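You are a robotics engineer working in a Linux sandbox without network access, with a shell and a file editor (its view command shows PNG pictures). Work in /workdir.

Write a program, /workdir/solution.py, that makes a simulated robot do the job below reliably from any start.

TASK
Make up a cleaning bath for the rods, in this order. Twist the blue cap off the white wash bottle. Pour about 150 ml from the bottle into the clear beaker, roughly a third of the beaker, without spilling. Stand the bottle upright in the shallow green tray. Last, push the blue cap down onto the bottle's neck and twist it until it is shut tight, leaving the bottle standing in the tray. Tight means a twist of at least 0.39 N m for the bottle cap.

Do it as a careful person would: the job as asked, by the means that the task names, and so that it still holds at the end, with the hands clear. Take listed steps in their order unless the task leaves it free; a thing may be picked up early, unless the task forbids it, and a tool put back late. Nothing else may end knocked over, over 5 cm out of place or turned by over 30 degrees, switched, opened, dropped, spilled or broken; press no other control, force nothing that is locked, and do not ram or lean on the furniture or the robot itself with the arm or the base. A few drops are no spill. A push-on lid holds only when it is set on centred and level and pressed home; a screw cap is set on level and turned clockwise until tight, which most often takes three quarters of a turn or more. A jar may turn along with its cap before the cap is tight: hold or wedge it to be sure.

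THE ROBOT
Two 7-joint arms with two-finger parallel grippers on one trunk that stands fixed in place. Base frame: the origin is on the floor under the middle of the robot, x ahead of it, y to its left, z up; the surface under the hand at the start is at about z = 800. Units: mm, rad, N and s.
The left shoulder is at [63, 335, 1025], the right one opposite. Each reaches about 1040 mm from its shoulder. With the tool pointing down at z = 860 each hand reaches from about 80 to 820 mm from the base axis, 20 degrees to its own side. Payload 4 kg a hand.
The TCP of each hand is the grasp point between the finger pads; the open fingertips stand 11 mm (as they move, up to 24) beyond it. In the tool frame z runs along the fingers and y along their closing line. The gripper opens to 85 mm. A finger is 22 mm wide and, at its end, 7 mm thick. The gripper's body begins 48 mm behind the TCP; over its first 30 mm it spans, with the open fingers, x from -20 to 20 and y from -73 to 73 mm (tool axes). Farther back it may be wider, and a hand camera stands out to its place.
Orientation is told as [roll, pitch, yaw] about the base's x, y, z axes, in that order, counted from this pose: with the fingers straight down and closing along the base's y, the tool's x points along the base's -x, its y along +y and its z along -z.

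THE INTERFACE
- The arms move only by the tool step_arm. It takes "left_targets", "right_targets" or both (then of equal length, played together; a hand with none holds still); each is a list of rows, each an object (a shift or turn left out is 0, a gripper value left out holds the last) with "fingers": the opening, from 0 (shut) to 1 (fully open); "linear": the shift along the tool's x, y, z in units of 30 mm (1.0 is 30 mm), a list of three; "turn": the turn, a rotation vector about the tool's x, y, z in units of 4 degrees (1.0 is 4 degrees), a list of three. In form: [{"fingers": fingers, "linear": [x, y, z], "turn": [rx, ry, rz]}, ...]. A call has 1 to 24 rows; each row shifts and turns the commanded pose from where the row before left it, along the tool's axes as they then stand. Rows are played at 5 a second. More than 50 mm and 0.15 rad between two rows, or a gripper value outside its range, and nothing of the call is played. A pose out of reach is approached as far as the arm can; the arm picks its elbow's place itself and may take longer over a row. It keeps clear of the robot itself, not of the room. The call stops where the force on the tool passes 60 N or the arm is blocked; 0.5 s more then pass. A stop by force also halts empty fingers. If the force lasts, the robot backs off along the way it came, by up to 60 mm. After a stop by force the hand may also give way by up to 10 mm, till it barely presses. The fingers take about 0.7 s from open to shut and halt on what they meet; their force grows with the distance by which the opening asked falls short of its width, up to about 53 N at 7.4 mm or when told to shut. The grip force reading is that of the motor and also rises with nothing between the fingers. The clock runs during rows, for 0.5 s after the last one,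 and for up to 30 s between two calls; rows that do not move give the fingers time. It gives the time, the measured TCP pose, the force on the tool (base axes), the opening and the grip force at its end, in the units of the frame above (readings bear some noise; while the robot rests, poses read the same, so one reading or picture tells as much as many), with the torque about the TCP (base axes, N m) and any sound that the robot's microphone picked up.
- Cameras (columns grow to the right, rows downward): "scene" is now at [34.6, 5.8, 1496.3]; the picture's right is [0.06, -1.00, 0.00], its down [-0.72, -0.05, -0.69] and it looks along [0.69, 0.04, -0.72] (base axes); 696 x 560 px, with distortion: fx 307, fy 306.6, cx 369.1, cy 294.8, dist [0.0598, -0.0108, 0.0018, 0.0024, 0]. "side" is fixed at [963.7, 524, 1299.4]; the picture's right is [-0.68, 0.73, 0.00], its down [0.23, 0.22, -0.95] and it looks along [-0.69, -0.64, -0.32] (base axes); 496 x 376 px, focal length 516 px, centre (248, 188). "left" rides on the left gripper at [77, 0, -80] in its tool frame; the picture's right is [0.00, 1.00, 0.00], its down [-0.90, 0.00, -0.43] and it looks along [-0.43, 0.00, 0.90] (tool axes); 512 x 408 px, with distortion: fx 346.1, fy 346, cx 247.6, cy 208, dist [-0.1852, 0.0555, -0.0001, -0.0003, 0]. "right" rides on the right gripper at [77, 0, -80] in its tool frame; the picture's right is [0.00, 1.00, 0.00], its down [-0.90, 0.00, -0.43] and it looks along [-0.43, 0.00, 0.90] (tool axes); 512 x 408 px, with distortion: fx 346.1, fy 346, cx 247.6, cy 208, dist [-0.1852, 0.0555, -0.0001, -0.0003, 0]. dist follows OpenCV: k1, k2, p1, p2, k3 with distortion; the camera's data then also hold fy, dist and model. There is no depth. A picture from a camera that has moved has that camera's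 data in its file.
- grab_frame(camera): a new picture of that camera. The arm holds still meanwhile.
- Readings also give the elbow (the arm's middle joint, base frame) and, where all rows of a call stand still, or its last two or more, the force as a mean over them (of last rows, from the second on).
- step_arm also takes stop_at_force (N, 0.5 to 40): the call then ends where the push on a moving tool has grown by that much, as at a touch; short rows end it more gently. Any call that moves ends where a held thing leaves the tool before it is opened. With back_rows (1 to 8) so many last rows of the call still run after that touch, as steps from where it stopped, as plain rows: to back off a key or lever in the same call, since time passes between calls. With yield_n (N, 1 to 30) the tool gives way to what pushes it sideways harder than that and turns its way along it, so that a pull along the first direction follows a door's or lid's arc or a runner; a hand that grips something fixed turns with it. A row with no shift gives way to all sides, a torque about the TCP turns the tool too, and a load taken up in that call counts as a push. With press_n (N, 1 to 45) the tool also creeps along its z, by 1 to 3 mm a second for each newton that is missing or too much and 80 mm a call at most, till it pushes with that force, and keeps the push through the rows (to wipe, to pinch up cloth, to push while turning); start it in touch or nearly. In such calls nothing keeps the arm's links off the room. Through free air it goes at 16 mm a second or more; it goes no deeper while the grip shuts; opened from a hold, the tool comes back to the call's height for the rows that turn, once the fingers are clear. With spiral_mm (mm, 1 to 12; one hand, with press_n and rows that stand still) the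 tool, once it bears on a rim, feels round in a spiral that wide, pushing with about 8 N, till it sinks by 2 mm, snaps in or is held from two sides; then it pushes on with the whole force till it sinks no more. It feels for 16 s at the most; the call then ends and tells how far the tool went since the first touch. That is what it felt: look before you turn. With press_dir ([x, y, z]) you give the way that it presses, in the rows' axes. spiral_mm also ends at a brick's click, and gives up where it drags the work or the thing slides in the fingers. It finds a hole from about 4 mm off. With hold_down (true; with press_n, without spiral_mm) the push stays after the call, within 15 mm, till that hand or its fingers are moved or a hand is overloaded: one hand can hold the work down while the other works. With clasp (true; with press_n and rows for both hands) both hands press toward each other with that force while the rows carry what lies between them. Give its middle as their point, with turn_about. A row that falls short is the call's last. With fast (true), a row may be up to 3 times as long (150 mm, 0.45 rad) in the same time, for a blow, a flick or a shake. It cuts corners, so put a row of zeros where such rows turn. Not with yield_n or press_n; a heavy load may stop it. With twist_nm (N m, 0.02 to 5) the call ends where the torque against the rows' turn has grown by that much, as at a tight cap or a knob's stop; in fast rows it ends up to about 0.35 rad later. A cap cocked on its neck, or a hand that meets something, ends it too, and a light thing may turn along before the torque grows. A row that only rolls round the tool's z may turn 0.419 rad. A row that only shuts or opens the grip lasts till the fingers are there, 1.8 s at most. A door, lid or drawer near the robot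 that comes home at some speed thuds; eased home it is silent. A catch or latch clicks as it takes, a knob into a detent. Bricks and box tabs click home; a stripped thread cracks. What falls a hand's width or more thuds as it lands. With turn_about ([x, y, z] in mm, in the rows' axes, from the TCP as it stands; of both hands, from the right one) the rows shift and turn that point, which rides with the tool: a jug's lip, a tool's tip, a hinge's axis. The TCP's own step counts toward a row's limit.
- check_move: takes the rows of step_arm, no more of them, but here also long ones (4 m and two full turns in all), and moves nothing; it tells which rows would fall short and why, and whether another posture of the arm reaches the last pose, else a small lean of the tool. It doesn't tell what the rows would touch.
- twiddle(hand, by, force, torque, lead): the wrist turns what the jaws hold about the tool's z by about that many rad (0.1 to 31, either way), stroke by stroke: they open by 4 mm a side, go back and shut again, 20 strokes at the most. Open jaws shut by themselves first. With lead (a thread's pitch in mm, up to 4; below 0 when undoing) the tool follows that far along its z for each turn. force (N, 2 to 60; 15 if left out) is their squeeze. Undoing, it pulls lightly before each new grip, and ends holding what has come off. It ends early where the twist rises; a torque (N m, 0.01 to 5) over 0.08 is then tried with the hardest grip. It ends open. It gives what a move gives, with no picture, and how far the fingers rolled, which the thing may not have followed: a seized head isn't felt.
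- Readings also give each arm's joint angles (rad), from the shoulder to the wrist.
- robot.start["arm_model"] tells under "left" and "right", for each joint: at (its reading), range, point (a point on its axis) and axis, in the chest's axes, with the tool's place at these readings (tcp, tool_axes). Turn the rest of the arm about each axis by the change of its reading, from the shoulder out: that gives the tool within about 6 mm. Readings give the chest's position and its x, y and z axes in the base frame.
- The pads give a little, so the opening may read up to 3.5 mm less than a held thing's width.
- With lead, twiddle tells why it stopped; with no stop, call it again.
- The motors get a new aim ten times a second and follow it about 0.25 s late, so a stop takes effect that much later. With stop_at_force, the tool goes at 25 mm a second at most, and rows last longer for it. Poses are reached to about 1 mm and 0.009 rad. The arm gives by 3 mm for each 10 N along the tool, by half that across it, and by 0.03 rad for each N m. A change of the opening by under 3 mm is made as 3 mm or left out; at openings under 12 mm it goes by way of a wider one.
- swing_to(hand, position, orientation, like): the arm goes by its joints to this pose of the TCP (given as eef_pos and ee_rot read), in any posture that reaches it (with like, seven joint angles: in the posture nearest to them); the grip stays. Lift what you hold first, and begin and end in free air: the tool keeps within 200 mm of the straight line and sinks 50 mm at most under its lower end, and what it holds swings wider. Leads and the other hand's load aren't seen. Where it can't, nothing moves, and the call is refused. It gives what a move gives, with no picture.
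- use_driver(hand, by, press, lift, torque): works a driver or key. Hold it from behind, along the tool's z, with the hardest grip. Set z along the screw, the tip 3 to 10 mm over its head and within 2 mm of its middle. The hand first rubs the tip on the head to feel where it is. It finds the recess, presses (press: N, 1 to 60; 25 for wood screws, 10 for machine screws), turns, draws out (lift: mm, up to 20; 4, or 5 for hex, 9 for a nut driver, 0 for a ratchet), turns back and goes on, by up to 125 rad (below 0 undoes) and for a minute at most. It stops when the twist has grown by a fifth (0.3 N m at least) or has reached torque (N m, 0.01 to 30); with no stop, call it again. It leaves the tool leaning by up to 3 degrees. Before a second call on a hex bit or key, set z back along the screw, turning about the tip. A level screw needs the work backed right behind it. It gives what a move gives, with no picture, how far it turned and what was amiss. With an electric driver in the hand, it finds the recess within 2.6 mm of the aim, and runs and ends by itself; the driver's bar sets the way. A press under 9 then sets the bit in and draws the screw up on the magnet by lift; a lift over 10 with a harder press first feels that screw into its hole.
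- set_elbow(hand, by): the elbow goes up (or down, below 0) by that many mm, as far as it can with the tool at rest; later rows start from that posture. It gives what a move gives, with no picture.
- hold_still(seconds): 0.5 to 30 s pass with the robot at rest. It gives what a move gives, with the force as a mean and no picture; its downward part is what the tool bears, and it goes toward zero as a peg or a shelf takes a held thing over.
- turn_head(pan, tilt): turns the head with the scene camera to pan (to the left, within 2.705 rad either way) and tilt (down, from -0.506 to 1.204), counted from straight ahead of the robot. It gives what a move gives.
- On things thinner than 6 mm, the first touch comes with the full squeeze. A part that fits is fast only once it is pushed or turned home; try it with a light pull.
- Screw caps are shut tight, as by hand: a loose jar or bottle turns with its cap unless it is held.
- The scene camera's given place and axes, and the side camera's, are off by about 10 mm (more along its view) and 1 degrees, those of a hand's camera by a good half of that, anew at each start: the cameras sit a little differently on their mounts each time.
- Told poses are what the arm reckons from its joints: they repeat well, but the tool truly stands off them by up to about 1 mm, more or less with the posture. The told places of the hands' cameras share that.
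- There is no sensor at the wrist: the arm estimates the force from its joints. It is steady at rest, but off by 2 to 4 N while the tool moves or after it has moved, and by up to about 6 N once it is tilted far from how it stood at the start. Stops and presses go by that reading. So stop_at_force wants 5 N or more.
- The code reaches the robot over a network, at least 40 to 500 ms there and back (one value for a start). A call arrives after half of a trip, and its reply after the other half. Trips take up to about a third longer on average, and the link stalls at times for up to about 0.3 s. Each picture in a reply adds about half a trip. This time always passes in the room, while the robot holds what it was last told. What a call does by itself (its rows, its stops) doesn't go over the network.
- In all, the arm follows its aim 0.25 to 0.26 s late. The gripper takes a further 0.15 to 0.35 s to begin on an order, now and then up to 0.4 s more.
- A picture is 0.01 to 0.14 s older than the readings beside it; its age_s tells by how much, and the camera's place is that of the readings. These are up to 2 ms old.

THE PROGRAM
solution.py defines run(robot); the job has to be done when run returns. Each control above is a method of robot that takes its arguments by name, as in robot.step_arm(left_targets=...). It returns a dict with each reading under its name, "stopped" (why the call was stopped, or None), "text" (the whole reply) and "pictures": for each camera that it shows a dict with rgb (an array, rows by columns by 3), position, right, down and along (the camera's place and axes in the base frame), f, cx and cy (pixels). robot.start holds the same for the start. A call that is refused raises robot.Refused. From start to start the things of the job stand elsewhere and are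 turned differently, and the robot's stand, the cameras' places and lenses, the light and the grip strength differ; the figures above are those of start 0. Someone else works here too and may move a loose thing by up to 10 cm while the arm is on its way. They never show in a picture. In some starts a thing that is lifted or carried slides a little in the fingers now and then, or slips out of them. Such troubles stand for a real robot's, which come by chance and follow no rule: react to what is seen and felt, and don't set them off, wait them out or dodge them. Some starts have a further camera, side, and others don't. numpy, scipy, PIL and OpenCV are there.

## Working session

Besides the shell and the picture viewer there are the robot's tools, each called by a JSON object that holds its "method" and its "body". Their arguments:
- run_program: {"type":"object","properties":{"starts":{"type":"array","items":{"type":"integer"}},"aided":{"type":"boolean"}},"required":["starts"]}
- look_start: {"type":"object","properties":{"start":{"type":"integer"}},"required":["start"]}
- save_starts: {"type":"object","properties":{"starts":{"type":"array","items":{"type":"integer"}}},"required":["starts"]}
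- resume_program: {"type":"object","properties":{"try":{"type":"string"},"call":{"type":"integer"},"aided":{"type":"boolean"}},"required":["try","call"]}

Start 0 reads:
time_s: 0.0
left_eef_pos: [349.3, 140.4, 1168.5]
left_ee_rot: [0.0, 0.002, 0.0]
left_contact_force: [0.0, 0.0, 0.0]
left_torque: [0.0, 0.0, 0.0]
left_opening: 85.2
left_finger_force: 0.0
left_joint angles: [0.524, 0.082, -0.059, 1.381, 0.005, 1.681, 2.56]
left_elbow: [92.0, 317.9, 1444.2]
right_eef_pos: [407.8, -213.0, 1168.6]
right_ee_rot: [0.002, 0.0, 0.0]
right_contact_force: [0.0, 0.0, 0.0]
right_torque: [0.0, 0.0, 0.0]
right_opening: 85.2
right_finger_force: 0.1
right_joint angles: [-0.401, 0.229, -0.953, 1.304, 0.187, 1.702, 2.627]
right_elbow: [139.8, -373.1, 1436.0]
chest position: [-0.2, -0.1, 1024.7]
chest axes: [[1.0, 0.0, 0.0], [0.0, 1.0, 0.0], [0.0, 0.0, 1.0]]
head pan, tilt: [0.065, 0.806]
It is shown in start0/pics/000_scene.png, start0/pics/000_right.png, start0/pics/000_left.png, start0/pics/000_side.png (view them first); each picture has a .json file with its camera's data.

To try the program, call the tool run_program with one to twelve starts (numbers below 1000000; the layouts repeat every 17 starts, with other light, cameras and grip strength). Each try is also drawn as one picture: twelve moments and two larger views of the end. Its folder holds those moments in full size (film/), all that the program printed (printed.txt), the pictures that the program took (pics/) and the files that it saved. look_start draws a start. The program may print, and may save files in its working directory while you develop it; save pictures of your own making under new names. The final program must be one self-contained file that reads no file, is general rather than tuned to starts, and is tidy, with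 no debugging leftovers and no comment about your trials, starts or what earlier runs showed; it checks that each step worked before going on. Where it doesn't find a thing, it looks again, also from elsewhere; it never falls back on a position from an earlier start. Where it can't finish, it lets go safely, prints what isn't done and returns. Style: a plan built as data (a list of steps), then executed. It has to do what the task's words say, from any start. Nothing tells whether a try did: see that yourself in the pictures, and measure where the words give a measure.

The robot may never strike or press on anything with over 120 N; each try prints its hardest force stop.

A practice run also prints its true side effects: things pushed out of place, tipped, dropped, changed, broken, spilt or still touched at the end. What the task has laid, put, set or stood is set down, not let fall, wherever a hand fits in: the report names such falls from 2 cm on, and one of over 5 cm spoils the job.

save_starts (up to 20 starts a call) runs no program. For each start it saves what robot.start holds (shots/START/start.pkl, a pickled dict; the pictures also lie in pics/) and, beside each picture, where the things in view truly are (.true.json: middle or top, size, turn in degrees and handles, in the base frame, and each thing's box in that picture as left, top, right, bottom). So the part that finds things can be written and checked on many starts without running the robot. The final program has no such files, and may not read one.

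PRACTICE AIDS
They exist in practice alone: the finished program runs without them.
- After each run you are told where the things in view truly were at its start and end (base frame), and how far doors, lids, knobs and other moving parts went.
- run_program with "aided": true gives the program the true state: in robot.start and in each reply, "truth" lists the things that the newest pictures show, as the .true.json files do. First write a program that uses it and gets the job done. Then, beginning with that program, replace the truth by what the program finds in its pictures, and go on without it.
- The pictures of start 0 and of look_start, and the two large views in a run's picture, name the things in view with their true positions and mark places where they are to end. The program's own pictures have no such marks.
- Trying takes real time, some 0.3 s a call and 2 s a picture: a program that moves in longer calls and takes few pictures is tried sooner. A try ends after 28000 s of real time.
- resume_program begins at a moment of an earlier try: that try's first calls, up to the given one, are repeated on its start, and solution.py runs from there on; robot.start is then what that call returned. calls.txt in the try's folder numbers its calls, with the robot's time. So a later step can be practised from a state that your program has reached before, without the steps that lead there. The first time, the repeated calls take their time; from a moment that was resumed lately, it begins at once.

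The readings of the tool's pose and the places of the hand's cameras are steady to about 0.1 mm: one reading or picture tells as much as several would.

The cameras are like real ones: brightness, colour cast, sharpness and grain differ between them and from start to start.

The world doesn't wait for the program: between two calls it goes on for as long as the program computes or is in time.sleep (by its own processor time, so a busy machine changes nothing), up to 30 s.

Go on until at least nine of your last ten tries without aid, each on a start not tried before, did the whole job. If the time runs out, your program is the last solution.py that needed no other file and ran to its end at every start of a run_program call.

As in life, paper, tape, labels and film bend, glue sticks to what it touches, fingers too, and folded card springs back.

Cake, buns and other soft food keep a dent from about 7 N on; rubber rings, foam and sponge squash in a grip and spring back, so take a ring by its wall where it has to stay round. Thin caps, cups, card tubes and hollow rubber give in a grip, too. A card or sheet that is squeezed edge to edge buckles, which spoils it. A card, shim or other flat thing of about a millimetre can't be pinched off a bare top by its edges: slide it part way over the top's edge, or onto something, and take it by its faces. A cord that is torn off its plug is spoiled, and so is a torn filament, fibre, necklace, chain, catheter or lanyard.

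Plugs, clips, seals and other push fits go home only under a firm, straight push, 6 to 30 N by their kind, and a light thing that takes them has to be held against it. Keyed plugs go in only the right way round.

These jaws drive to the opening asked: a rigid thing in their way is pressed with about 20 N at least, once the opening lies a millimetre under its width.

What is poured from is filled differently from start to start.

```bash
cd /workdir; ls -laR . | head -50; cat start0/pics/*.json; python3 -c "import sys, numpy, scipy, cv2; print(sys.version, numpy.__version__, scipy.__version__, cv2.__version__)"; nproc; free -g
```

```text
.:
total 16
drwxr-xr-x  4 agent agent 4096 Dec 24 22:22 .
drwxr-xr-x 22 root  root  4096 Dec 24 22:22 ..
drwxr-xr-x  2 agent agent 4096 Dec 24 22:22 pics
drwxr-xr-x  3 agent agent 4096 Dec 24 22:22 start0

./pics:
total 8
drwxr-xr-x 2 agent agent 4096 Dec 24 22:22 .
drwxr-xr-x 4 agent agent 4096 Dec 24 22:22 ..

./start0:
total 12
drwxr-xr-x 3 agent agent 4096 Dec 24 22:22 .
drwxr-xr-x 4 agent agent 4096 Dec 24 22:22 ..
drwxr-xr-x 2 agent agent 4096 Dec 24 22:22 pics

./start0/pics:
total 1416
drwxr-xr-x 2 agent agent   4096 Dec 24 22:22 .
drwxr-xr-x 3 agent agent   4096 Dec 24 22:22 ..
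-rw-r--r-- 1 agent agent    273 Jan  1  1970 000_left.json
-rw-r--r-- 1 agent agent 274489 Jan  1  1970 000_left.png
-rw-r--r-- 1 agent agent    272 Jan  1  1970 000_right.json
-rw-r--r-- 1 agent agent 296184 Jan  1  1970 000_right.png
-rw-r--r-- 1 agent agent    271 Jan  1  1970 000_scene.json
-rw-r--r-- 1 agent agent 573021 Jan  1  1970 000_scene.png
-rw-r--r-- 1 agent agent    196 Jan  1  1970 000_side.json
-rw-r--r-- 1 agent agent 274269 Jan  1  1970 000_side.png
{"position": [272.3, 140.3, 1248.6], "right": [-0.0007, 1.0, 0.0001], "down": [0.9039, 0.0007, 0.4277], "along": [0.4277, 0.0003, -0.9039], "f": 346.1, "cx": 247.6, "cy": 208.0, "fy": 346.0, "dist": [-0.1852, 0.0555, -0.0001, -0.0003, 0], "model": "radial", "age_s": 0.075}{"position": [330.8, -213.6, 1249.0], "right": [-0.0012, 1.0, 0.0008], "down": [0.9033, 0.0008, 0.429], "along": [0.429, 0.0012, -0.9033], "f": 346.1, "cx": 247.6, "cy": 208.0, "fy": 346.0, "dist": [-0.1852, 0.0555, -0.0001, -0.0003, 0], "model": "radial", "age_s": 0.088}{"position": [34.6, 5.8, 1496.3], "right": [0.0642, -0.9979, 0.0], "down": [-0.7202, -0.0463, -0.6922], "along": [0.6907, 0.0444, -0.7217], "f": 307.0, "cx": 369.1, "cy": 294.8, "fy": 306.6, "dist": [0.0598, -0.0108, 0.0018, 0.0024, 0], "model": "radial", "age_s": 0.096}{"position": [963.7, 524.0, 1299.4], "right": [-0.6804, 0.7328, 0.0], "down": [0.2341, 0.2174, -0.9476], "along": [-0.6944, -0.6447, -0.3195], "f": 516.5, "cx": 248.0, "cy": 188.0, "age_s": 0.089}3.13.15 (main, Aug  5 2026, 12:25:43) [GCC 15.3.0] 2.3.5 1.16.1 4.12.0
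2
               total        used        free      shared  buff/cache   available
Mem:               3           0           3           0           0           3
Swap:              0           0           0
```

View /workdir/start0/pics/000_scene.png

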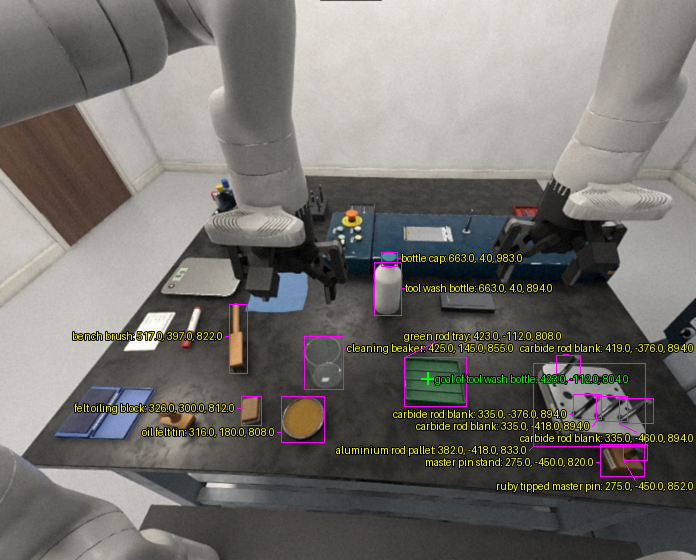

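View /workdir/start0/pics/000_right.png

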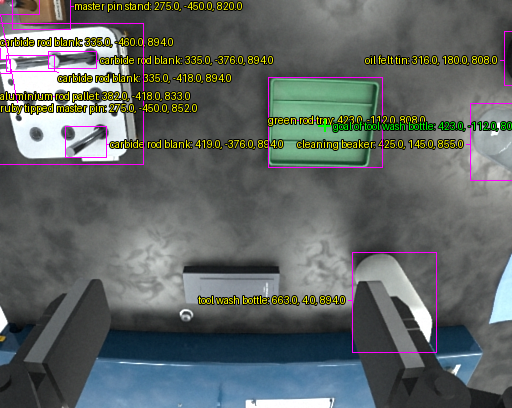

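View /workdir/start0/pics/000_left.png

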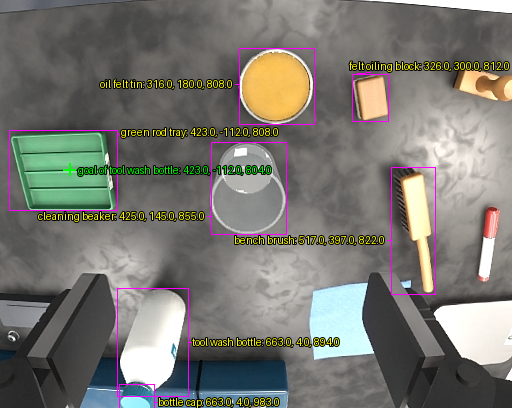

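View /workdir/start0/pics/000_side.png

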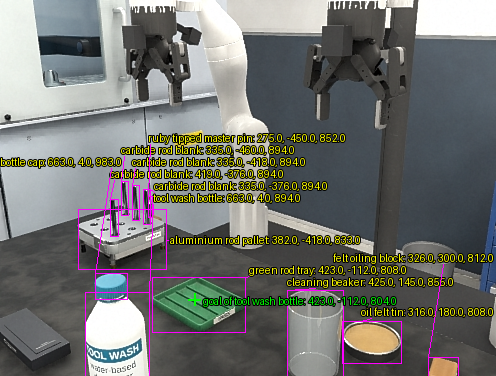

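{"method": "save_starts", "body": {"starts": [0,1,2,3,4,5,6,7,8,9,10,11,12,13,14,15,16]}}

```text
shots/0: start.pkl, pics/000_scene.true.json, pics/000_right.true.json, pics/000_left.true.json, pics/000_side.true.json
shots/1: start.pkl, pics/000_scene.true.json, pics/000_right.true.json, pics/000_left.true.json, pics/000_side.true.json
shots/2: start.pkl, pics/000_scene.true.json, pics/000_right.true.json, pics/000_left.true.json, pics/000_side.true.json
shots/3: start.pkl, pics/000_scene.true.json, pics/000_right.true.json, pics/000_left.true.json, pics/000_side.true.json
shots/4: start.pkl, pics/000_scene.true.json, pics/000_right.true.json, pics/000_left.true.json, pics/000_side.true.json
shots/5: start.pkl, pics/000_scene.true.json, pics/000_right.true.json, pics/000_left.true.json, pics/000_side.true.json
shots/6: start.pkl, pics/000_scene.true.json, pics/000_right.true.json, pics/000_left.true.json, pics/000_side.true.json
shots/7: start.pkl, pics/000_scene.true.json, pics/000_right.true.json, pics/000_left.true.json, pics/000_side.true.json
shots/8: start.pkl, pics/000_scene.true.json, pics/000_right.true.json, pics/000_left.true.json, pics/000_side.true.json
shots/9: start.pkl, pics/000_scene.true.json, pics/000_right.true.json, pics/000_left.true.json, pics/000_side.true.json
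shots/10: start.pkl, pics/000_scene.true.json, pics/000_right.true.json, pics/000_left.true.json, pics/000_side.true.json
shots/11: start.pkl, pics/000_scene.true.json, pics/000_right.true.json, pics/000_left.true.json, pics/000_side.true.json
shots/12: start.pkl, pics/000_scene.true.json, pics/000_right.true.json, pics/000_left.true.json, pics/000_side.true.json
shots/13: start.pkl, pics/000_scene.true.json, pics/000_right.true.json, pics/000_left.true.json, pics/000_side.true.json
shots/14: start.pkl, pics/000_scene.true.json, pics/000_right.true.json, pics/000_left.true.json, pics/000_side.true.json
shots/15: start.pkl, pics/000_scene.true.json, pics/000_right.true.json, pics/000_left.true.json, pics/000_side.true.json
shots/16: start.pkl, pics/000_scene.true.json, pics/000_right.true.json, pics/000_left.true.json, pics/000_side.true.json
```

```bash
cd /workdir; ls -R shots/0; cat shots/0/pics/000_scene.true.json; echo; python3 -c "
import pickle
d=pickle.load(open('shots/0/start.pkl','rb'))
for k,v in d.items():
    if k=='pictures':
        for c,p in v.items(): print(c,{a:(b if a!='rgb' else b.shape) for a,b in p.items()})
    else: print(k,':',v)
"
```

```text
shots/0:
pics
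start.pkl

shots/0/pics:
000_left.json
000_left.png
000_left.true.json
000_right.json
000_right.png
000_right.true.json
000_scene.json
000_scene.png
000_scene.true.json
000_side.json
000_side.png
000_side.true.json
{"time_s": 0.0, "things": [{"name": "tool wash bottle", "centre": [663.0, 4.0, 894.0], "size": [74.0, 74.0, 188.0], "yaw": 134.0, "tilt": 0, "foot_top_z": [800.0, 988.0], "box": [374, 262, 401, 315]}, {"name": "cleaning beaker", "centre": [425.0, 145.0, 855.0], "size": [80.0, 78.0, 110.0], "yaw": -22.0, "tilt": 0, "foot_top_z": [800.0, 910.0], "box": [304, 336, 343, 389]}, {"name": "green rod tray", "top": [423.0, -112.0, 804.0], "size": [126.0, 104.0], "yaw": -90.0}, {"name": "carbide rod blank", "centre": [419.0, -376.0, 894.0], "size": [10.0, 10.0, 100.0], "yaw": -180.0, "tilt": 0, "foot_top_z": [844.0, 944.0], "box": [556, 355, 580, 380]}, {"name": "carbide rod blank", "centre": [335.0, -376.0, 894.0], "size": [10.0, 10.0, 100.0], "yaw": -180.0, "tilt": 0, "foot_top_z": [844.0, 944.0], "box": [573, 394, 601, 419]}, {"name": "carbide rod blank", "centre": [335.0, -418.0, 894.0], "size": [10.0, 10.0, 100.0], "yaw": -110.0, "tilt": 0, "foot_top_z": [844.0, 944.0], "box": [596, 396, 627, 421]}, {"name": "oil felt tin", "centre": [316.0, 180.0, 808.0], "size": [90.0, 90.0, 16.0], "yaw": -180.0, "tilt": 0, "foot_top_z": [800.0, 816.0], "box": [281, 396, 324, 442]}, {"name": "carbide rod blank", "centre": [335.0, -460.0, 894.0], "size": [10.0, 10.0, 100.0], "yaw": -40.0, "tilt": 0, "foot_top_z": [844.0, 944.0], "box": [619, 398, 653, 423]}, {"name": "green rod tray", "centre": [423.0, -112.0, 808.0], "size": [135.0, 112.0, 16.0], "yaw": -90.0, "tilt": 0, "foot_top_z": [800.0, 816.0], "box": [404, 357, 466, 406]}, {"name": "bottle cap", "centre": [663.0, 4.0, 983.0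], "size": [38.0, 38.0, 16.0], "yaw": 134.0, "tilt": 0, "foot_top_z": [975.0, 991.0], "box": [381, 252, 397, 266]}, {"name": "aluminium rod pallet", "centre": [382.0, -418.0, 833.0], "size": [150.0, 140.0, 65.0], "yaw": -180.0, "tilt": 0, "foot_top_z": [800.0, 865.0], "box": [533, 363, 645, 446]}, {"name": "felt oiling block", "centre": [326.0, 300.0, 812.0], "size": [50.0, 34.0, 24.0], "yaw": -165.0, "tilt": 0, "foot_top_z": [800.0, 824.0], "box": [241, 396, 261, 425]}, {"name": "ruby tipped master pin", "centre": [275.0, -450.0, 852.0], "size": [10.0, 10.0, 88.0], "yaw": -180.0, "tilt": 0, "foot_top_z": [808.0, 896.0], "box": [623, 444, 647, 460]}, {"name": "master pin stand", "centre": [275.0, -450.0, 820.0], "size": [40.0, 40.0, 40.0], "yaw": -180.0, "tilt": 0, "foot_top_z": [800.0, 840.0], "box": [600, 444, 644, 476]}, {"name": "bench brush", "centre": [517.0, 397.0, 822.0], "size": [200.0, 30.0, 45.0], "yaw": -160.0, "tilt": 0, "foot_top_z": [800.0, 845.0], "box": [229, 304, 247, 373]}]}
stopped : None
text : time_s: 0.0
left_eef_pos: [349.3, 140.4, 1168.5]
left_ee_rot: [0.0, 0.002, 0.0]
left_contact_force: [0.0, 0.0, 0.0]
left_torque: [0.0, 0.0, 0.0]
left_opening: 85.2
left_finger_force: 0.0
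left_joint angles: [0.524, 0.082, -0.059, 1.381, 0.005, 1.681, 2.56]
left_elbow: [92.0, 317.9, 1444.2]
right_eef_pos: [407.8, -213.0, 1168.6]
right_ee_rot: [0.002, 0.0, 0.0]
right_contact_force: [0.0, 0.0, 0.0]
right_torque: [0.0, 0.0, 0.0]
right_opening: 85.2
right_finger_force: 0.1
right_joint angles: [-0.401, 0.229, -0.953, 1.304, 0.187, 1.702, 2.627]
right_elbow: [139.8, -373.1, 1436.0]
chest position: [-0.2, -0.1, 1024.7]
chest axes: [[1.0, 0.0, 0.0], [0.0, 1.0, 0.0], [0.0, 0.0, 1.0]]
head pan, tilt: [0.065, 0.806]
time_s : 0.0
left_eef_pos : [349.3, 140.4, 1168.5]
left_ee_rot : [0.0, 0.002, 0.0]
left_contact_force : [0.0, 0.0, 0.0]
left_torque : [0.0, 0.0, 0.0]
left_opening : 85.2
left_finger_force : 0.0
left_joint angles : [0.524, 0.082, -0.059, 1.381, 0.005, 1.681, 2.56]
left_elbow : [92.0, 317.9, 1444.2]
right_eef_pos : [407.8, -213.0, 1168.6]
right_ee_rot : [0.002, 0.0, 0.0]
right_contact_force : [0.0, 0.0, 0.0]
right_torque : [0.0, 0.0, 0.0]
right_opening : 85.2
right_finger_force : 0.1
right_joint angles : [-0.401, 0.229, -0.953, 1.304, 0.187, 1.702, 2.627]
right_elbow : [139.8, -373.1, 1436.0]
chest position : [-0.2, -0.1, 1024.7]
chest axes : [[1.0, 0.0, 0.0], [0.0, 1.0, 0.0], [0.0, 0.0, 1.0]]
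head pan, tilt : [0.065, 0.806]
scene {'position': array([  34.6,    5.8, 1496.3]), 'right': array([ 0.0642, -0.9979,  0.    ]), 'down': array([-0.7202, -0.0463, -0.6922]), 'along': array([ 0.6907,  0.0444, -0.7217]), 'f': 307.0, 'cx': 369.1, 'cy': 294.8, 'fy': 306.6, 'dist': array([ 0.0598, -0.0108,  0.0018,  0.0024,  0.    ]), 'model': 'radial', 'age_s': 0.096, 'rgb': (560, 696, 3)}
right {'position': array([ 330.8, -213.6, 1249. ]), 'right': array([-1.2e-03,  1.0e+00,  8.0e-04]), 'down': array([9.033e-01, 8.000e-04, 4.290e-01]), 'along': array([ 0.429 ,  0.0012, -0.9033]), 'f': 346.1, 'cx': 247.6, 'cy': 208.0, 'fy': 346.0, 'dist': array([-1.852e-01,  5.550e-02, -1.000e-04, -3.000e-04,  0.000e+00]), 'model': 'radial', 'age_s': 0.088, 'rgb': (408, 512, 3)}
left {'position': array([ 272.3,  140.3, 1248.6]), 'right': array([-7.e-04,  1.e+00,  1.e-04]), 'down': array([9.039e-01, 7.000e-04, 4.277e-01]), 'along': array([ 4.277e-01,  3.000e-04, -9.039e-01]), 'f': 346.1, 'cx': 247.6, 'cy': 208.0, 'fy': 346.0, 'dist': array([-1.852e-01,  5.550e-02, -1.000e-04, -3.000e-04,  0.000e+00]), 'model': 'radial', 'age_s': 0.075, 'rgb': (408, 512, 3)}
side {'position': array([ 963.7,  524. , 1299.4]), 'right': array([-0.6804,  0.7328,  0.    ]), 'down': array([ 0.2341,  0.2174, -0.9476]), 'along': array([-0.6944, -0.6447, -0.3195]), 'f': 516.5, 'cx': 248.0, 'cy': 188.0, 'age_s': 0.089, 'rgb': (376, 496, 3)}
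arm_model : {'left': {'at': [0.52342, 0.08238, -0.05917, 1.38073, 0.00454, 1.68023, 2.56005], 'range': [[-3.05433, 3.05433], [-2.19911, 2.19911], [-3.05433, 3.05433], [0.03491, 2.53073], [-3.05433, 3.05433], [-2.04204, 2.04204], [-3.05433, 3.05433]], 'point': [[60.0, 330.0, -128.4], [62.7, 334.7, 0.0], [80.9, 331.5, 209.7], [92.4, 317.5, 419.4], [262.0, 198.3, 441.8], [349.9, 140.3, 453.2], [349.5, 140.3, 285.8]], 'axis': [[0.0, 0.0, -1.0], [0.4998, 0.8661, 0.0], [0.0713, -0.0411, 0.9966], [0.55, 0.8352, -0.0049], [0.8306, -0.5463, 0.1076], [0.5496, 0.8354, -0.0004], [-0.0015, 0.0005, -1.0]], 'slides': [False, False, False, False, False, False, False], 'tcp': [349.3, 140.3, 143.7], 'tool_axes': [[-1.0, 0.0003, 0.0015], [0.0003, 1.0, 0.0005], [-0.0015, 0.0005, -1.0]]}, 'right': {'at': [-0.40108, 0.22864, -0.95365, 1.30289, 0.1864, 1.70222, 2.62637], 'range': [[-3.05433, 3.05433], [-2.19911, 2.19911], [-3.05433, 3.05433], [0.03491, 2.53073], [-3.05433, 3.05433], [-2.04204, 2.04204], [-3.05433, 3.05433]], 'point': [[60.0, -330.0, -128.4], [57.9, -335.0, 0.0], [99.3, -359.4, 204.9], [140.0, -372.7, 411.0], [316.5, -265.5, 439.6], [407.8, -213.6, 453.5], [407.7, -213.2, 286.0]], 'axis': [[0.0, 0.0, 1.0], [0.3904, 0.9207, 0.0], [-0.2086, 0.0884, -0.974], [-0.5054, 0.8429, 0.1848], [-0.8626, -0.4885, -0.1314], [-0.4929, 0.8701, 0.0012], [0.0003, -0.0012, 1.0]], 'slides': [False, False, False, False, False, False, False], 'tcp': [407.7, -213.1, 144.0], 'tool_axes': [[-1.0, -0.0001, 0.0003], [-0.0001, 1.0, 0.0012], [-0.0003, 0.0012, -1.0]]}}
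```

```bash
cd /workdir; cat > tab.py <<'E'
import pickle, json, glob, sys
for s in sorted(int(p.split('/')[1]) for p in glob.glob('shots/*')):
    d=pickle.load(open(f'shots/{s}/start.pkl','rb'))
    T={}
    for f in glob.glob(f'shots/{s}/pics/*.true.json'):
        for t in json.load(open(f))['things']:
            if 'centre' in t: T[t['name']]=t
    print(s, list(d['pictures']), d['left_eef_pos'], d['right_eef_pos'], d['chest position'], d['head pan, tilt'])
    for n in ['tool wash bottle','bottle cap','cleaning beaker','green rod tray']:
        t=T.get(n)
        print('    ',n, t and (t['centre'],t['size'],t['yaw'],t['foot_top_z']))
    print('     others', [(n[:10],t['centre'][:2],t['foot_top_z'][1]) for n,t in T.items() if n not in ['tool wash bottle','bottle cap','cleaning beaker','green rod tray']])
E
python3 tab.py
python3 -c "
from PIL import Image
import numpy as np
for k in range(3):
    W=Image.new('RGB',(696*3,560*2))
    for i in range(6):
        s=k*6+i
        if s>16: break
        W.paste(Image.open(f'shots/{s}/pics/000_scene.png'),((i%3)*696,(i//3)*560))
    W.save(f'pics/m{k}.png')
"
```

```text
0 ['scene', 'right', 'left', 'side'] [349.3, 140.4, 1168.5] [407.8, -213.0, 1168.6] [-0.2, -0.1, 1024.7] [0.065, 0.806]
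     tool wash bottle ([663.0, 4.0, 894.0], [74.0, 74.0, 188.0], 134.0, [800.0, 988.0])
     bottle cap ([663.0, 4.0, 983.0], [38.0, 38.0, 16.0], 134.0, [975.0, 991.0])
     cleaning beaker ([425.0, 145.0, 855.0], [80.0, 78.0, 110.0], -22.0, [800.0, 910.0])
     green rod tray ([423.0, -112.0, 808.0], [135.0, 112.0, 16.0], -90.0, [800.0, 816.0])
     others [('carbide ro', [335.0, -460.0], 944.0), ('oil felt t', [316.0, 180.0], 816.0), ('aluminium ', [382.0, -418.0], 865.0), ('felt oilin', [326.0, 300.0], 824.0), ('ruby tippe', [275.0, -450.0], 896.0), ('master pin', [275.0, -450.0], 840.0), ('bench brus', [517.0, 397.0], 845.0)]
1 ['scene', 'right', 'left', 'side'] [414.4, 200.4, 1121.7] [348.8, -140.9, 1200.2] [-0.1, 0.0, 1024.5] [0.159, 0.682]
     tool wash bottle ([681.0, -38.0, 894.0], [74.0, 74.0, 188.0], 34.0, [800.0, 988.0])
     bottle cap ([681.0, -38.0, 983.0], [38.0, 38.0, 16.0], 34.0, [975.0, 991.0])
     cleaning beaker ([756.0, 189.0, 855.0], [80.0, 78.0, 110.0], 93.0, [800.0, 910.0])
     green rod tray ([529.0, 67.0, 808.0], [135.0, 112.0, 16.0], 44.0, [800.0, 816.0])
     others [('oil felt t', [330.0, 258.0], 816.0), ('felt oilin', [340.0, 378.0], 824.0), ('bench brus', [567.0, 397.0], 845.0), ('carbide ro', [385.0, -460.0], 944.0), ('rubber sta', [350.0, 450.0], 878.0)]
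2 ['scene', 'right', 'left', 'side'] [341.8, 157.2, 1193.3] [431.3, -159.8, 1120.8] [0.1, -0.0, 1024.8] [0.323, 0.979]
     tool wash bottle ([641.0, -10.0, 894.0], [74.0, 74.0, 188.0], -81.0, [800.0, 988.0])
     bottle cap ([641.0, -10.0, 983.0], [38.0, 38.0, 16.0], -81.0, [975.0, 991.0])
     cleaning beaker ([487.0, 89.0, 855.0], [80.0, 78.0, 110.0], 111.0, [800.0, 910.0])
     green rod tray ([287.0, -102.0, 808.0], [135.0, 112.0, 16.0], -79.0, [800.0, 816.0])
     others [('carbide ro', [335.0, -460.0], 944.0), ('aluminium ', [382.0, -418.0], 865.0), ('felt oilin', [290.0, 202.0], 824.0), ('oil felt t', [280.0, 82.0], 816.0), ('steel sett', [682.0, -232.0], 822.0), ('ruby tippe', [275.0, -450.0], 896.0), ('master pin', [275.0, -450.0], 840.0)]
3 ['scene', 'right', 'left', 'side'] [349.6, 140.3, 1177.6] [397.9, -230.5, 1120.9] [-0.1, 0.1, 1024.9] [-0.021, 0.824]
     tool wash bottle ([788.0, -75.0, 894.0], [74.0, 74.0, 188.0], -36.0, [800.0, 988.0])
     bottle cap ([788.0, -75.0, 983.0], [38.0, 38.0, 16.0], -36.0, [975.0, 991.0])
     cleaning beaker ([656.0, 110.0, 855.0], [80.0, 78.0, 110.0], -143.0, [800.0, 910.0])
     green rod tray ([562.0, -111.0, 808.0], [135.0, 112.0, 16.0], 113.0, [800.0, 816.0])
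     others [('carbide ro', [385.0, -460.0], 944.0), ('aluminium ', [432.0, -418.0], 865.0), ('ruby tippe', [325.0, -450.0], 896.0), ('oil felt t', [376.0, 180.0], 816.0), ('master pin', [325.0, -450.0], 840.0), ('felt oilin', [386.0, 300.0], 824.0)]
4 ['scene', 'right', 'left', 'side'] [359.0, 112.2, 1167.8] [318.6, -200.0, 1226.3] [0.2, 0.0, 1024.8] [0.105, 0.881]
     tool wash bottle ([648.0, -81.0, 894.0], [74.0, 74.0, 188.0], 159.0, [800.0, 988.0])
     bottle cap ([648.0, -81.0, 983.0], [38.0, 38.0, 16.0], 159.0, [975.0, 991.0])
     cleaning beaker ([546.0, 144.0, 855.0], [80.0, 78.0, 110.0], -66.0, [800.0, 910.0])
     green rod tray ([298.0, -152.0, 808.0], [135.0, 112.0, 16.0], -157.0, [800.0, 816.0])
     others [('felt oilin', [290.0, 145.0], 824.0), ('carbide ro', [335.0, -460.0], 944.0), ('oil felt t', [280.0, 25.0], 816.0), ('aluminium ', [382.0, -418.0], 865.0)]
5 ['scene', 'right', 'left', 'side'] [372.7, 49.9, 1186.9] [379.5, -259.3, 1182.5] [0.2, -0.1, 1024.8] [-0.075, 0.93]
     tool wash bottle ([526.0, -188.0, 894.0], [74.0, 74.0, 188.0], 95.0, [800.0, 988.0])
     bottle cap ([526.0, -188.0, 983.0], [38.0, 38.0, 16.0], 95.0, [975.0, 991.0])
     cleaning beaker ([585.0, 73.0, 855.0], [80.0, 78.0, 110.0], 16.0, [800.0, 910.0])
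     green rod tray ([392.0, -172.0, 808.0], [135.0, 112.0, 16.0], -109.0, [800.0, 816.0])
     others [('carbide ro', [335.0, -460.0], 944.0), ('aluminium ', [382.0, -418.0], 865.0), ('felt oilin', [290.0, 128.0], 824.0), ('oil felt t', [280.0, 8.0], 816.0), ('ruby tippe', [275.0, -450.0], 896.0), ('master pin', [275.0, -450.0], 840.0)]
6 ['scene', 'right', 'left', 'side'] [361.9, 101.8, 1200.6] [384.4, -252.3, 1175.4] [0.0, 0.0, 1024.8] [-0.199, 0.962]
     tool wash bottle ([527.0, -92.0, 894.0], [74.0, 74.0, 188.0], 88.0, [800.0, 988.0])
     bottle cap ([527.0, -92.0, 983.0], [38.0, 38.0, 16.0], 88.0, [975.0, 991.0])
     cleaning beaker ([403.0, 30.0, 855.0], [80.0, 78.0, 110.0], 76.0, [800.0, 910.0])
     green rod tray ([351.0, -143.0, 808.0], [135.0, 112.0, 16.0], -37.0, [800.0, 816.0])
     others [('carbide ro', [285.0, -460.0], 944.0), ('aluminium ', [332.0, -418.0], 865.0), ('ruby tippe', [225.0, -450.0], 896.0), ('oil felt t', [230.0, 81.0], 816.0), ('felt oilin', [240.0, 201.0], 824.0), ('master pin', [225.0, -450.0], 840.0), ('steel sett', [632.0, -232.0], 822.0)]
7 ['scene', 'right', 'left', 'side'] [373.9, 42.5, 1242.7] [313.5, -336.6, 1213.4] [0.0, -0.2, 1024.9] [-0.007, 0.934]
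     tool wash bottle ([559.0, -232.0, 894.0], [74.0, 74.0, 188.0], 133.0, [800.0, 988.0])
     bottle cap ([559.0, -232.0, 983.0], [38.0, 38.0, 16.0], 133.0, [975.0, 991.0])
     cleaning beaker ([594.0, -85.0, 855.0], [80.0, 78.0, 110.0], -115.0, [800.0, 910.0])
     green rod tray None
     others [('carbide ro', [385.0, -510.0], 944.0), ('ruby tippe', [325.0, -500.0], 896.0), ('aluminium ', [432.0, -469.0], 865.0), ('master pin', [325.0, -500.0], 840.0), ('felt oilin', [340.0, 98.0], 824.0), ('oil felt t', [330.0, -22.0], 816.0)]
8 ['scene', 'right', 'left', 'side'] [337.3, 166.7, 1172.7] [361.3, -107.9, 1199.1] [-0.0, -0.0, 1025.0] [0.15, 0.895]
     tool wash bottle ([475.0, 4.0, 894.0], [74.0, 74.0, 188.0], -8.0, [800.0, 988.0])
     bottle cap ([475.0, 4.0, 983.0], [38.0, 38.0, 16.0], -8.0, [975.0, 991.0])
     cleaning beaker ([644.0, 136.0, 855.0], [80.0, 78.0, 110.0], -61.0, [800.0, 910.0])
     green rod tray ([468.0, 153.0, 808.0], [135.0, 112.0, 16.0], 93.0, [800.0, 816.0])
     others [('carbide ro', [335.0, -410.0], 944.0), ('oil felt t', [280.0, 299.0], 816.0), ('aluminium ', [382.0, -368.0], 865.0), ('felt oilin', [290.0, 419.0], 824.0)]
9 ['scene', 'right', 'left', 'side'] [297.2, 230.8, 1232.2] [364.7, -93.1, 1206.6] [-0.0, -0.1, 1024.7] [0.368, 0.956]
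     tool wash bottle ([546.0, 66.0, 894.0], [74.0, 74.0, 188.0], -145.0, [800.0, 988.0])
     bottle cap ([546.0, 66.0, 983.0], [38.0, 38.0, 16.0], -145.0, [975.0, 991.0])
     cleaning beaker ([655.0, 184.0, 855.0], [80.0, 78.0, 110.0], -105.0, [800.0, 910.0])
     green rod tray ([294.0, 73.0, 808.0], [135.0, 112.0, 16.0], -147.0, [800.0, 816.0])
     others [('carbide ro', [419.0, -376.0], 944.0), ('oil felt t', [280.0, 239.0], 816.0), ('felt oilin', [290.0, 359.0], 824.0)]
10 ['scene', 'right', 'left', 'side'] [370.3, 65.2, 1192.0] [366.1, -277.5, 1152.5] [-0.1, -0.1, 1024.9] [-0.248, 0.834]
     tool wash bottle ([572.0, -85.0, 894.0], [74.0, 74.0, 188.0], -139.0, [800.0, 988.0])
     bottle cap ([572.0, -85.0, 983.0], [38.0, 38.0, 16.0], -139.0, [975.0, 991.0])
     cleaning beaker ([309.0, 6.0, 855.0], [80.0, 78.0, 110.0], 93.0, [800.0, 910.0])
     green rod tray ([369.0, -181.0, 808.0], [135.0, 112.0, 16.0], 64.0, [800.0, 816.0])
     others [('carbide ro', [335.0, -460.0], 944.0), ('aluminium ', [382.0, -418.0], 865.0), ('ruby tippe', [275.0, -450.0], 896.0), ('master pin', [275.0, -450.0], 840.0), ('oil felt t', [280.0, 131.0], 816.0), ('felt oilin', [290.0, 251.0], 824.0)]
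11 ['scene', 'right', 'left', 'side'] [437.4, 141.2, 1120.9] [334.3, -172.9, 1182.5] [-0.1, -0.1, 1024.9] [-0.251, 0.791]
     tool wash bottle ([601.0, 1.0, 894.0], [74.0, 74.0, 188.0], 66.0, [800.0, 988.0])
     bottle cap ([601.0, 1.0, 983.0], [38.0, 38.0, 16.0], 66.0, [975.0, 991.0])
     cleaning beaker ([738.0, 41.0, 855.0], [80.0, 78.0, 110.0], -74.0, [800.0, 910.0])
     green rod tray ([559.0, -173.0, 808.0], [135.0, 112.0, 16.0], -73.0, [800.0, 816.0])
     others [('oil felt t', [516.0, 180.0], 816.0), ('carbide ro', [385.0, -460.0], 944.0), ('felt oilin', [526.0, 300.0], 824.0), ('bench brus', [567.0, 397.0], 845.0), ('aluminium ', [432.0, -419.0], 865.0), ('rubber sta', [350.0, 450.0], 878.0), ('ruby tippe', [325.0, -450.0], 896.0)]
12 ['scene', 'right', 'left', 'side'] [365.6, 89.3, 1184.9] [313.2, -208.8, 1230.7] [0.0, -0.2, 1024.9] [0.124, 0.876]
     tool wash bottle ([629.0, -154.0, 894.0], [74.0, 74.0, 188.0], 175.0, [800.0, 988.0])
     bottle cap ([629.0, -154.0, 983.0], [38.0, 38.0, 16.0], 175.0, [975.0, 991.0])
     cleaning beaker ([685.0, 138.0, 855.0], [80.0, 78.0, 110.0], -93.0, [800.0, 910.0])
     green rod tray ([342.0, -149.0, 808.0], [135.0, 112.0, 16.0], -172.0, [800.0, 816.0])
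     others [('oil felt t', [330.0, 75.0], 816.0), ('carbide ro', [385.0, -460.0], 944.0), ('felt oilin', [340.0, 195.0], 824.0)]
13 ['scene', 'right', 'left', 'side'] [369.9, 67.7, 1208.5] [379.7, -259.2, 1145.2] [0.0, 0.1, 1024.7] [-0.091, 0.852]
     tool wash bottle ([571.0, -189.0, 894.0], [74.0, 74.0, 188.0], -16.0, [800.0, 988.0])
     bottle cap ([571.0, -189.0, 983.0], [38.0, 38.0, 16.0], -16.0, [975.0, 991.0])
     cleaning beaker ([670.0, 70.0, 855.0], [80.0, 78.0, 110.0], 24.0, [800.0, 910.0])
     green rod tray ([406.0, -41.0, 808.0], [135.0, 112.0, 16.0], 100.0, [800.0, 816.0])
     others [('carbide ro', [335.0, -460.0], 944.0), ('aluminium ', [382.0, -418.0], 865.0), ('ruby tippe', [275.0, -450.0], 896.0), ('master pin', [275.0, -450.0], 840.0), ('oil felt t', [312.0, 180.0], 816.0)]
14 ['scene', 'right', 'left', 'side'] [357.0, 117.0, 1170.8] [313.7, -207.4, 1235.2] [0.2, -0.1, 1024.8] [0.131, 1.002]
     tool wash bottle ([487.0, -134.0, 894.0], [74.0, 74.0, 188.0], -127.0, [800.0, 988.0])
     bottle cap ([487.0, -134.0, 983.0], [38.0, 38.0, 16.0], -127.0, [975.0, 991.0])
     cleaning beaker ([388.0, 190.0, 855.0], [80.0, 78.0, 110.0], -4.0, [800.0, 910.0])
     green rod tray ([324.0, -80.0, 808.0], [135.0, 112.0, 16.0], -26.0, [800.0, 816.0])
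     others [('carbide ro', [335.0, -410.0], 944.0), ('oil felt t', [280.0, 126.0], 816.0), ('felt oilin', [290.0, 246.0], 824.0), ('aluminium ', [382.0, -368.0], 865.0), ('ruby tippe', [275.0, -400.0], 896.0)]
15 ['scene', 'right', 'left', 'side'] [356.4, 120.3, 1185.4] [341.1, -158.2, 1202.7] [-0.0, 0.1, 1024.7] [-0.384, 0.822]
     tool wash bottle ([559.0, 14.0, 894.0], [74.0, 74.0, 188.0], -83.0, [800.0, 988.0])
     bottle cap ([559.0, 14.0, 983.0], [38.0, 38.0, 16.0], -83.0, [975.0, 991.0])
     cleaning beaker ([675.0, 23.0, 855.0], [80.0, 78.0, 110.0], 116.0, [800.0, 910.0])
     green rod tray ([367.0, -202.0, 808.0], [135.0, 112.0, 16.0], -95.0, [800.0, 816.0])
     others [('oil felt t', [457.0, 130.0], 816.0), ('felt oilin', [467.0, 250.0], 824.0), ('carbide ro', [385.0, -468.0], 944.0)]
16 ['scene', 'right', 'left', 'side'] [358.6, 115.0, 1162.9] [388.2, -248.2, 1170.5] [0.1, -0.1, 1024.8] [-0.168, 0.744]
     tool wash bottle ([728.0, -99.0, 894.0], [74.0, 74.0, 188.0], 175.0, [800.0, 988.0])
     bottle cap ([728.0, -99.0, 983.0], [38.0, 38.0, 16.0], 175.0, [975.0, 991.0])
     cleaning beaker ([626.0, 108.0, 855.0], [80.0, 78.0, 110.0], -48.0, [800.0, 910.0])
     green rod tray ([530.0, -162.0, 808.0], [135.0, 112.0, 16.0], -162.0, [800.0, 816.0])
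     others [('carbide ro', [335.0, -510.0], 944.0), ('oil felt t', [456.0, 130.0], 816.0), ('felt oilin', [466.0, 250.0], 824.0), ('aluminium ', [382.0, -468.0], 865.0), ('bench brus', [517.0, 347.0], 845.0), ('ruby tippe', [275.0, -500.0], 896.0), ('rubber sta', [300.0, 400.0], 878.0), ('master pin', [275.0, -500.0], 840.0)]
```

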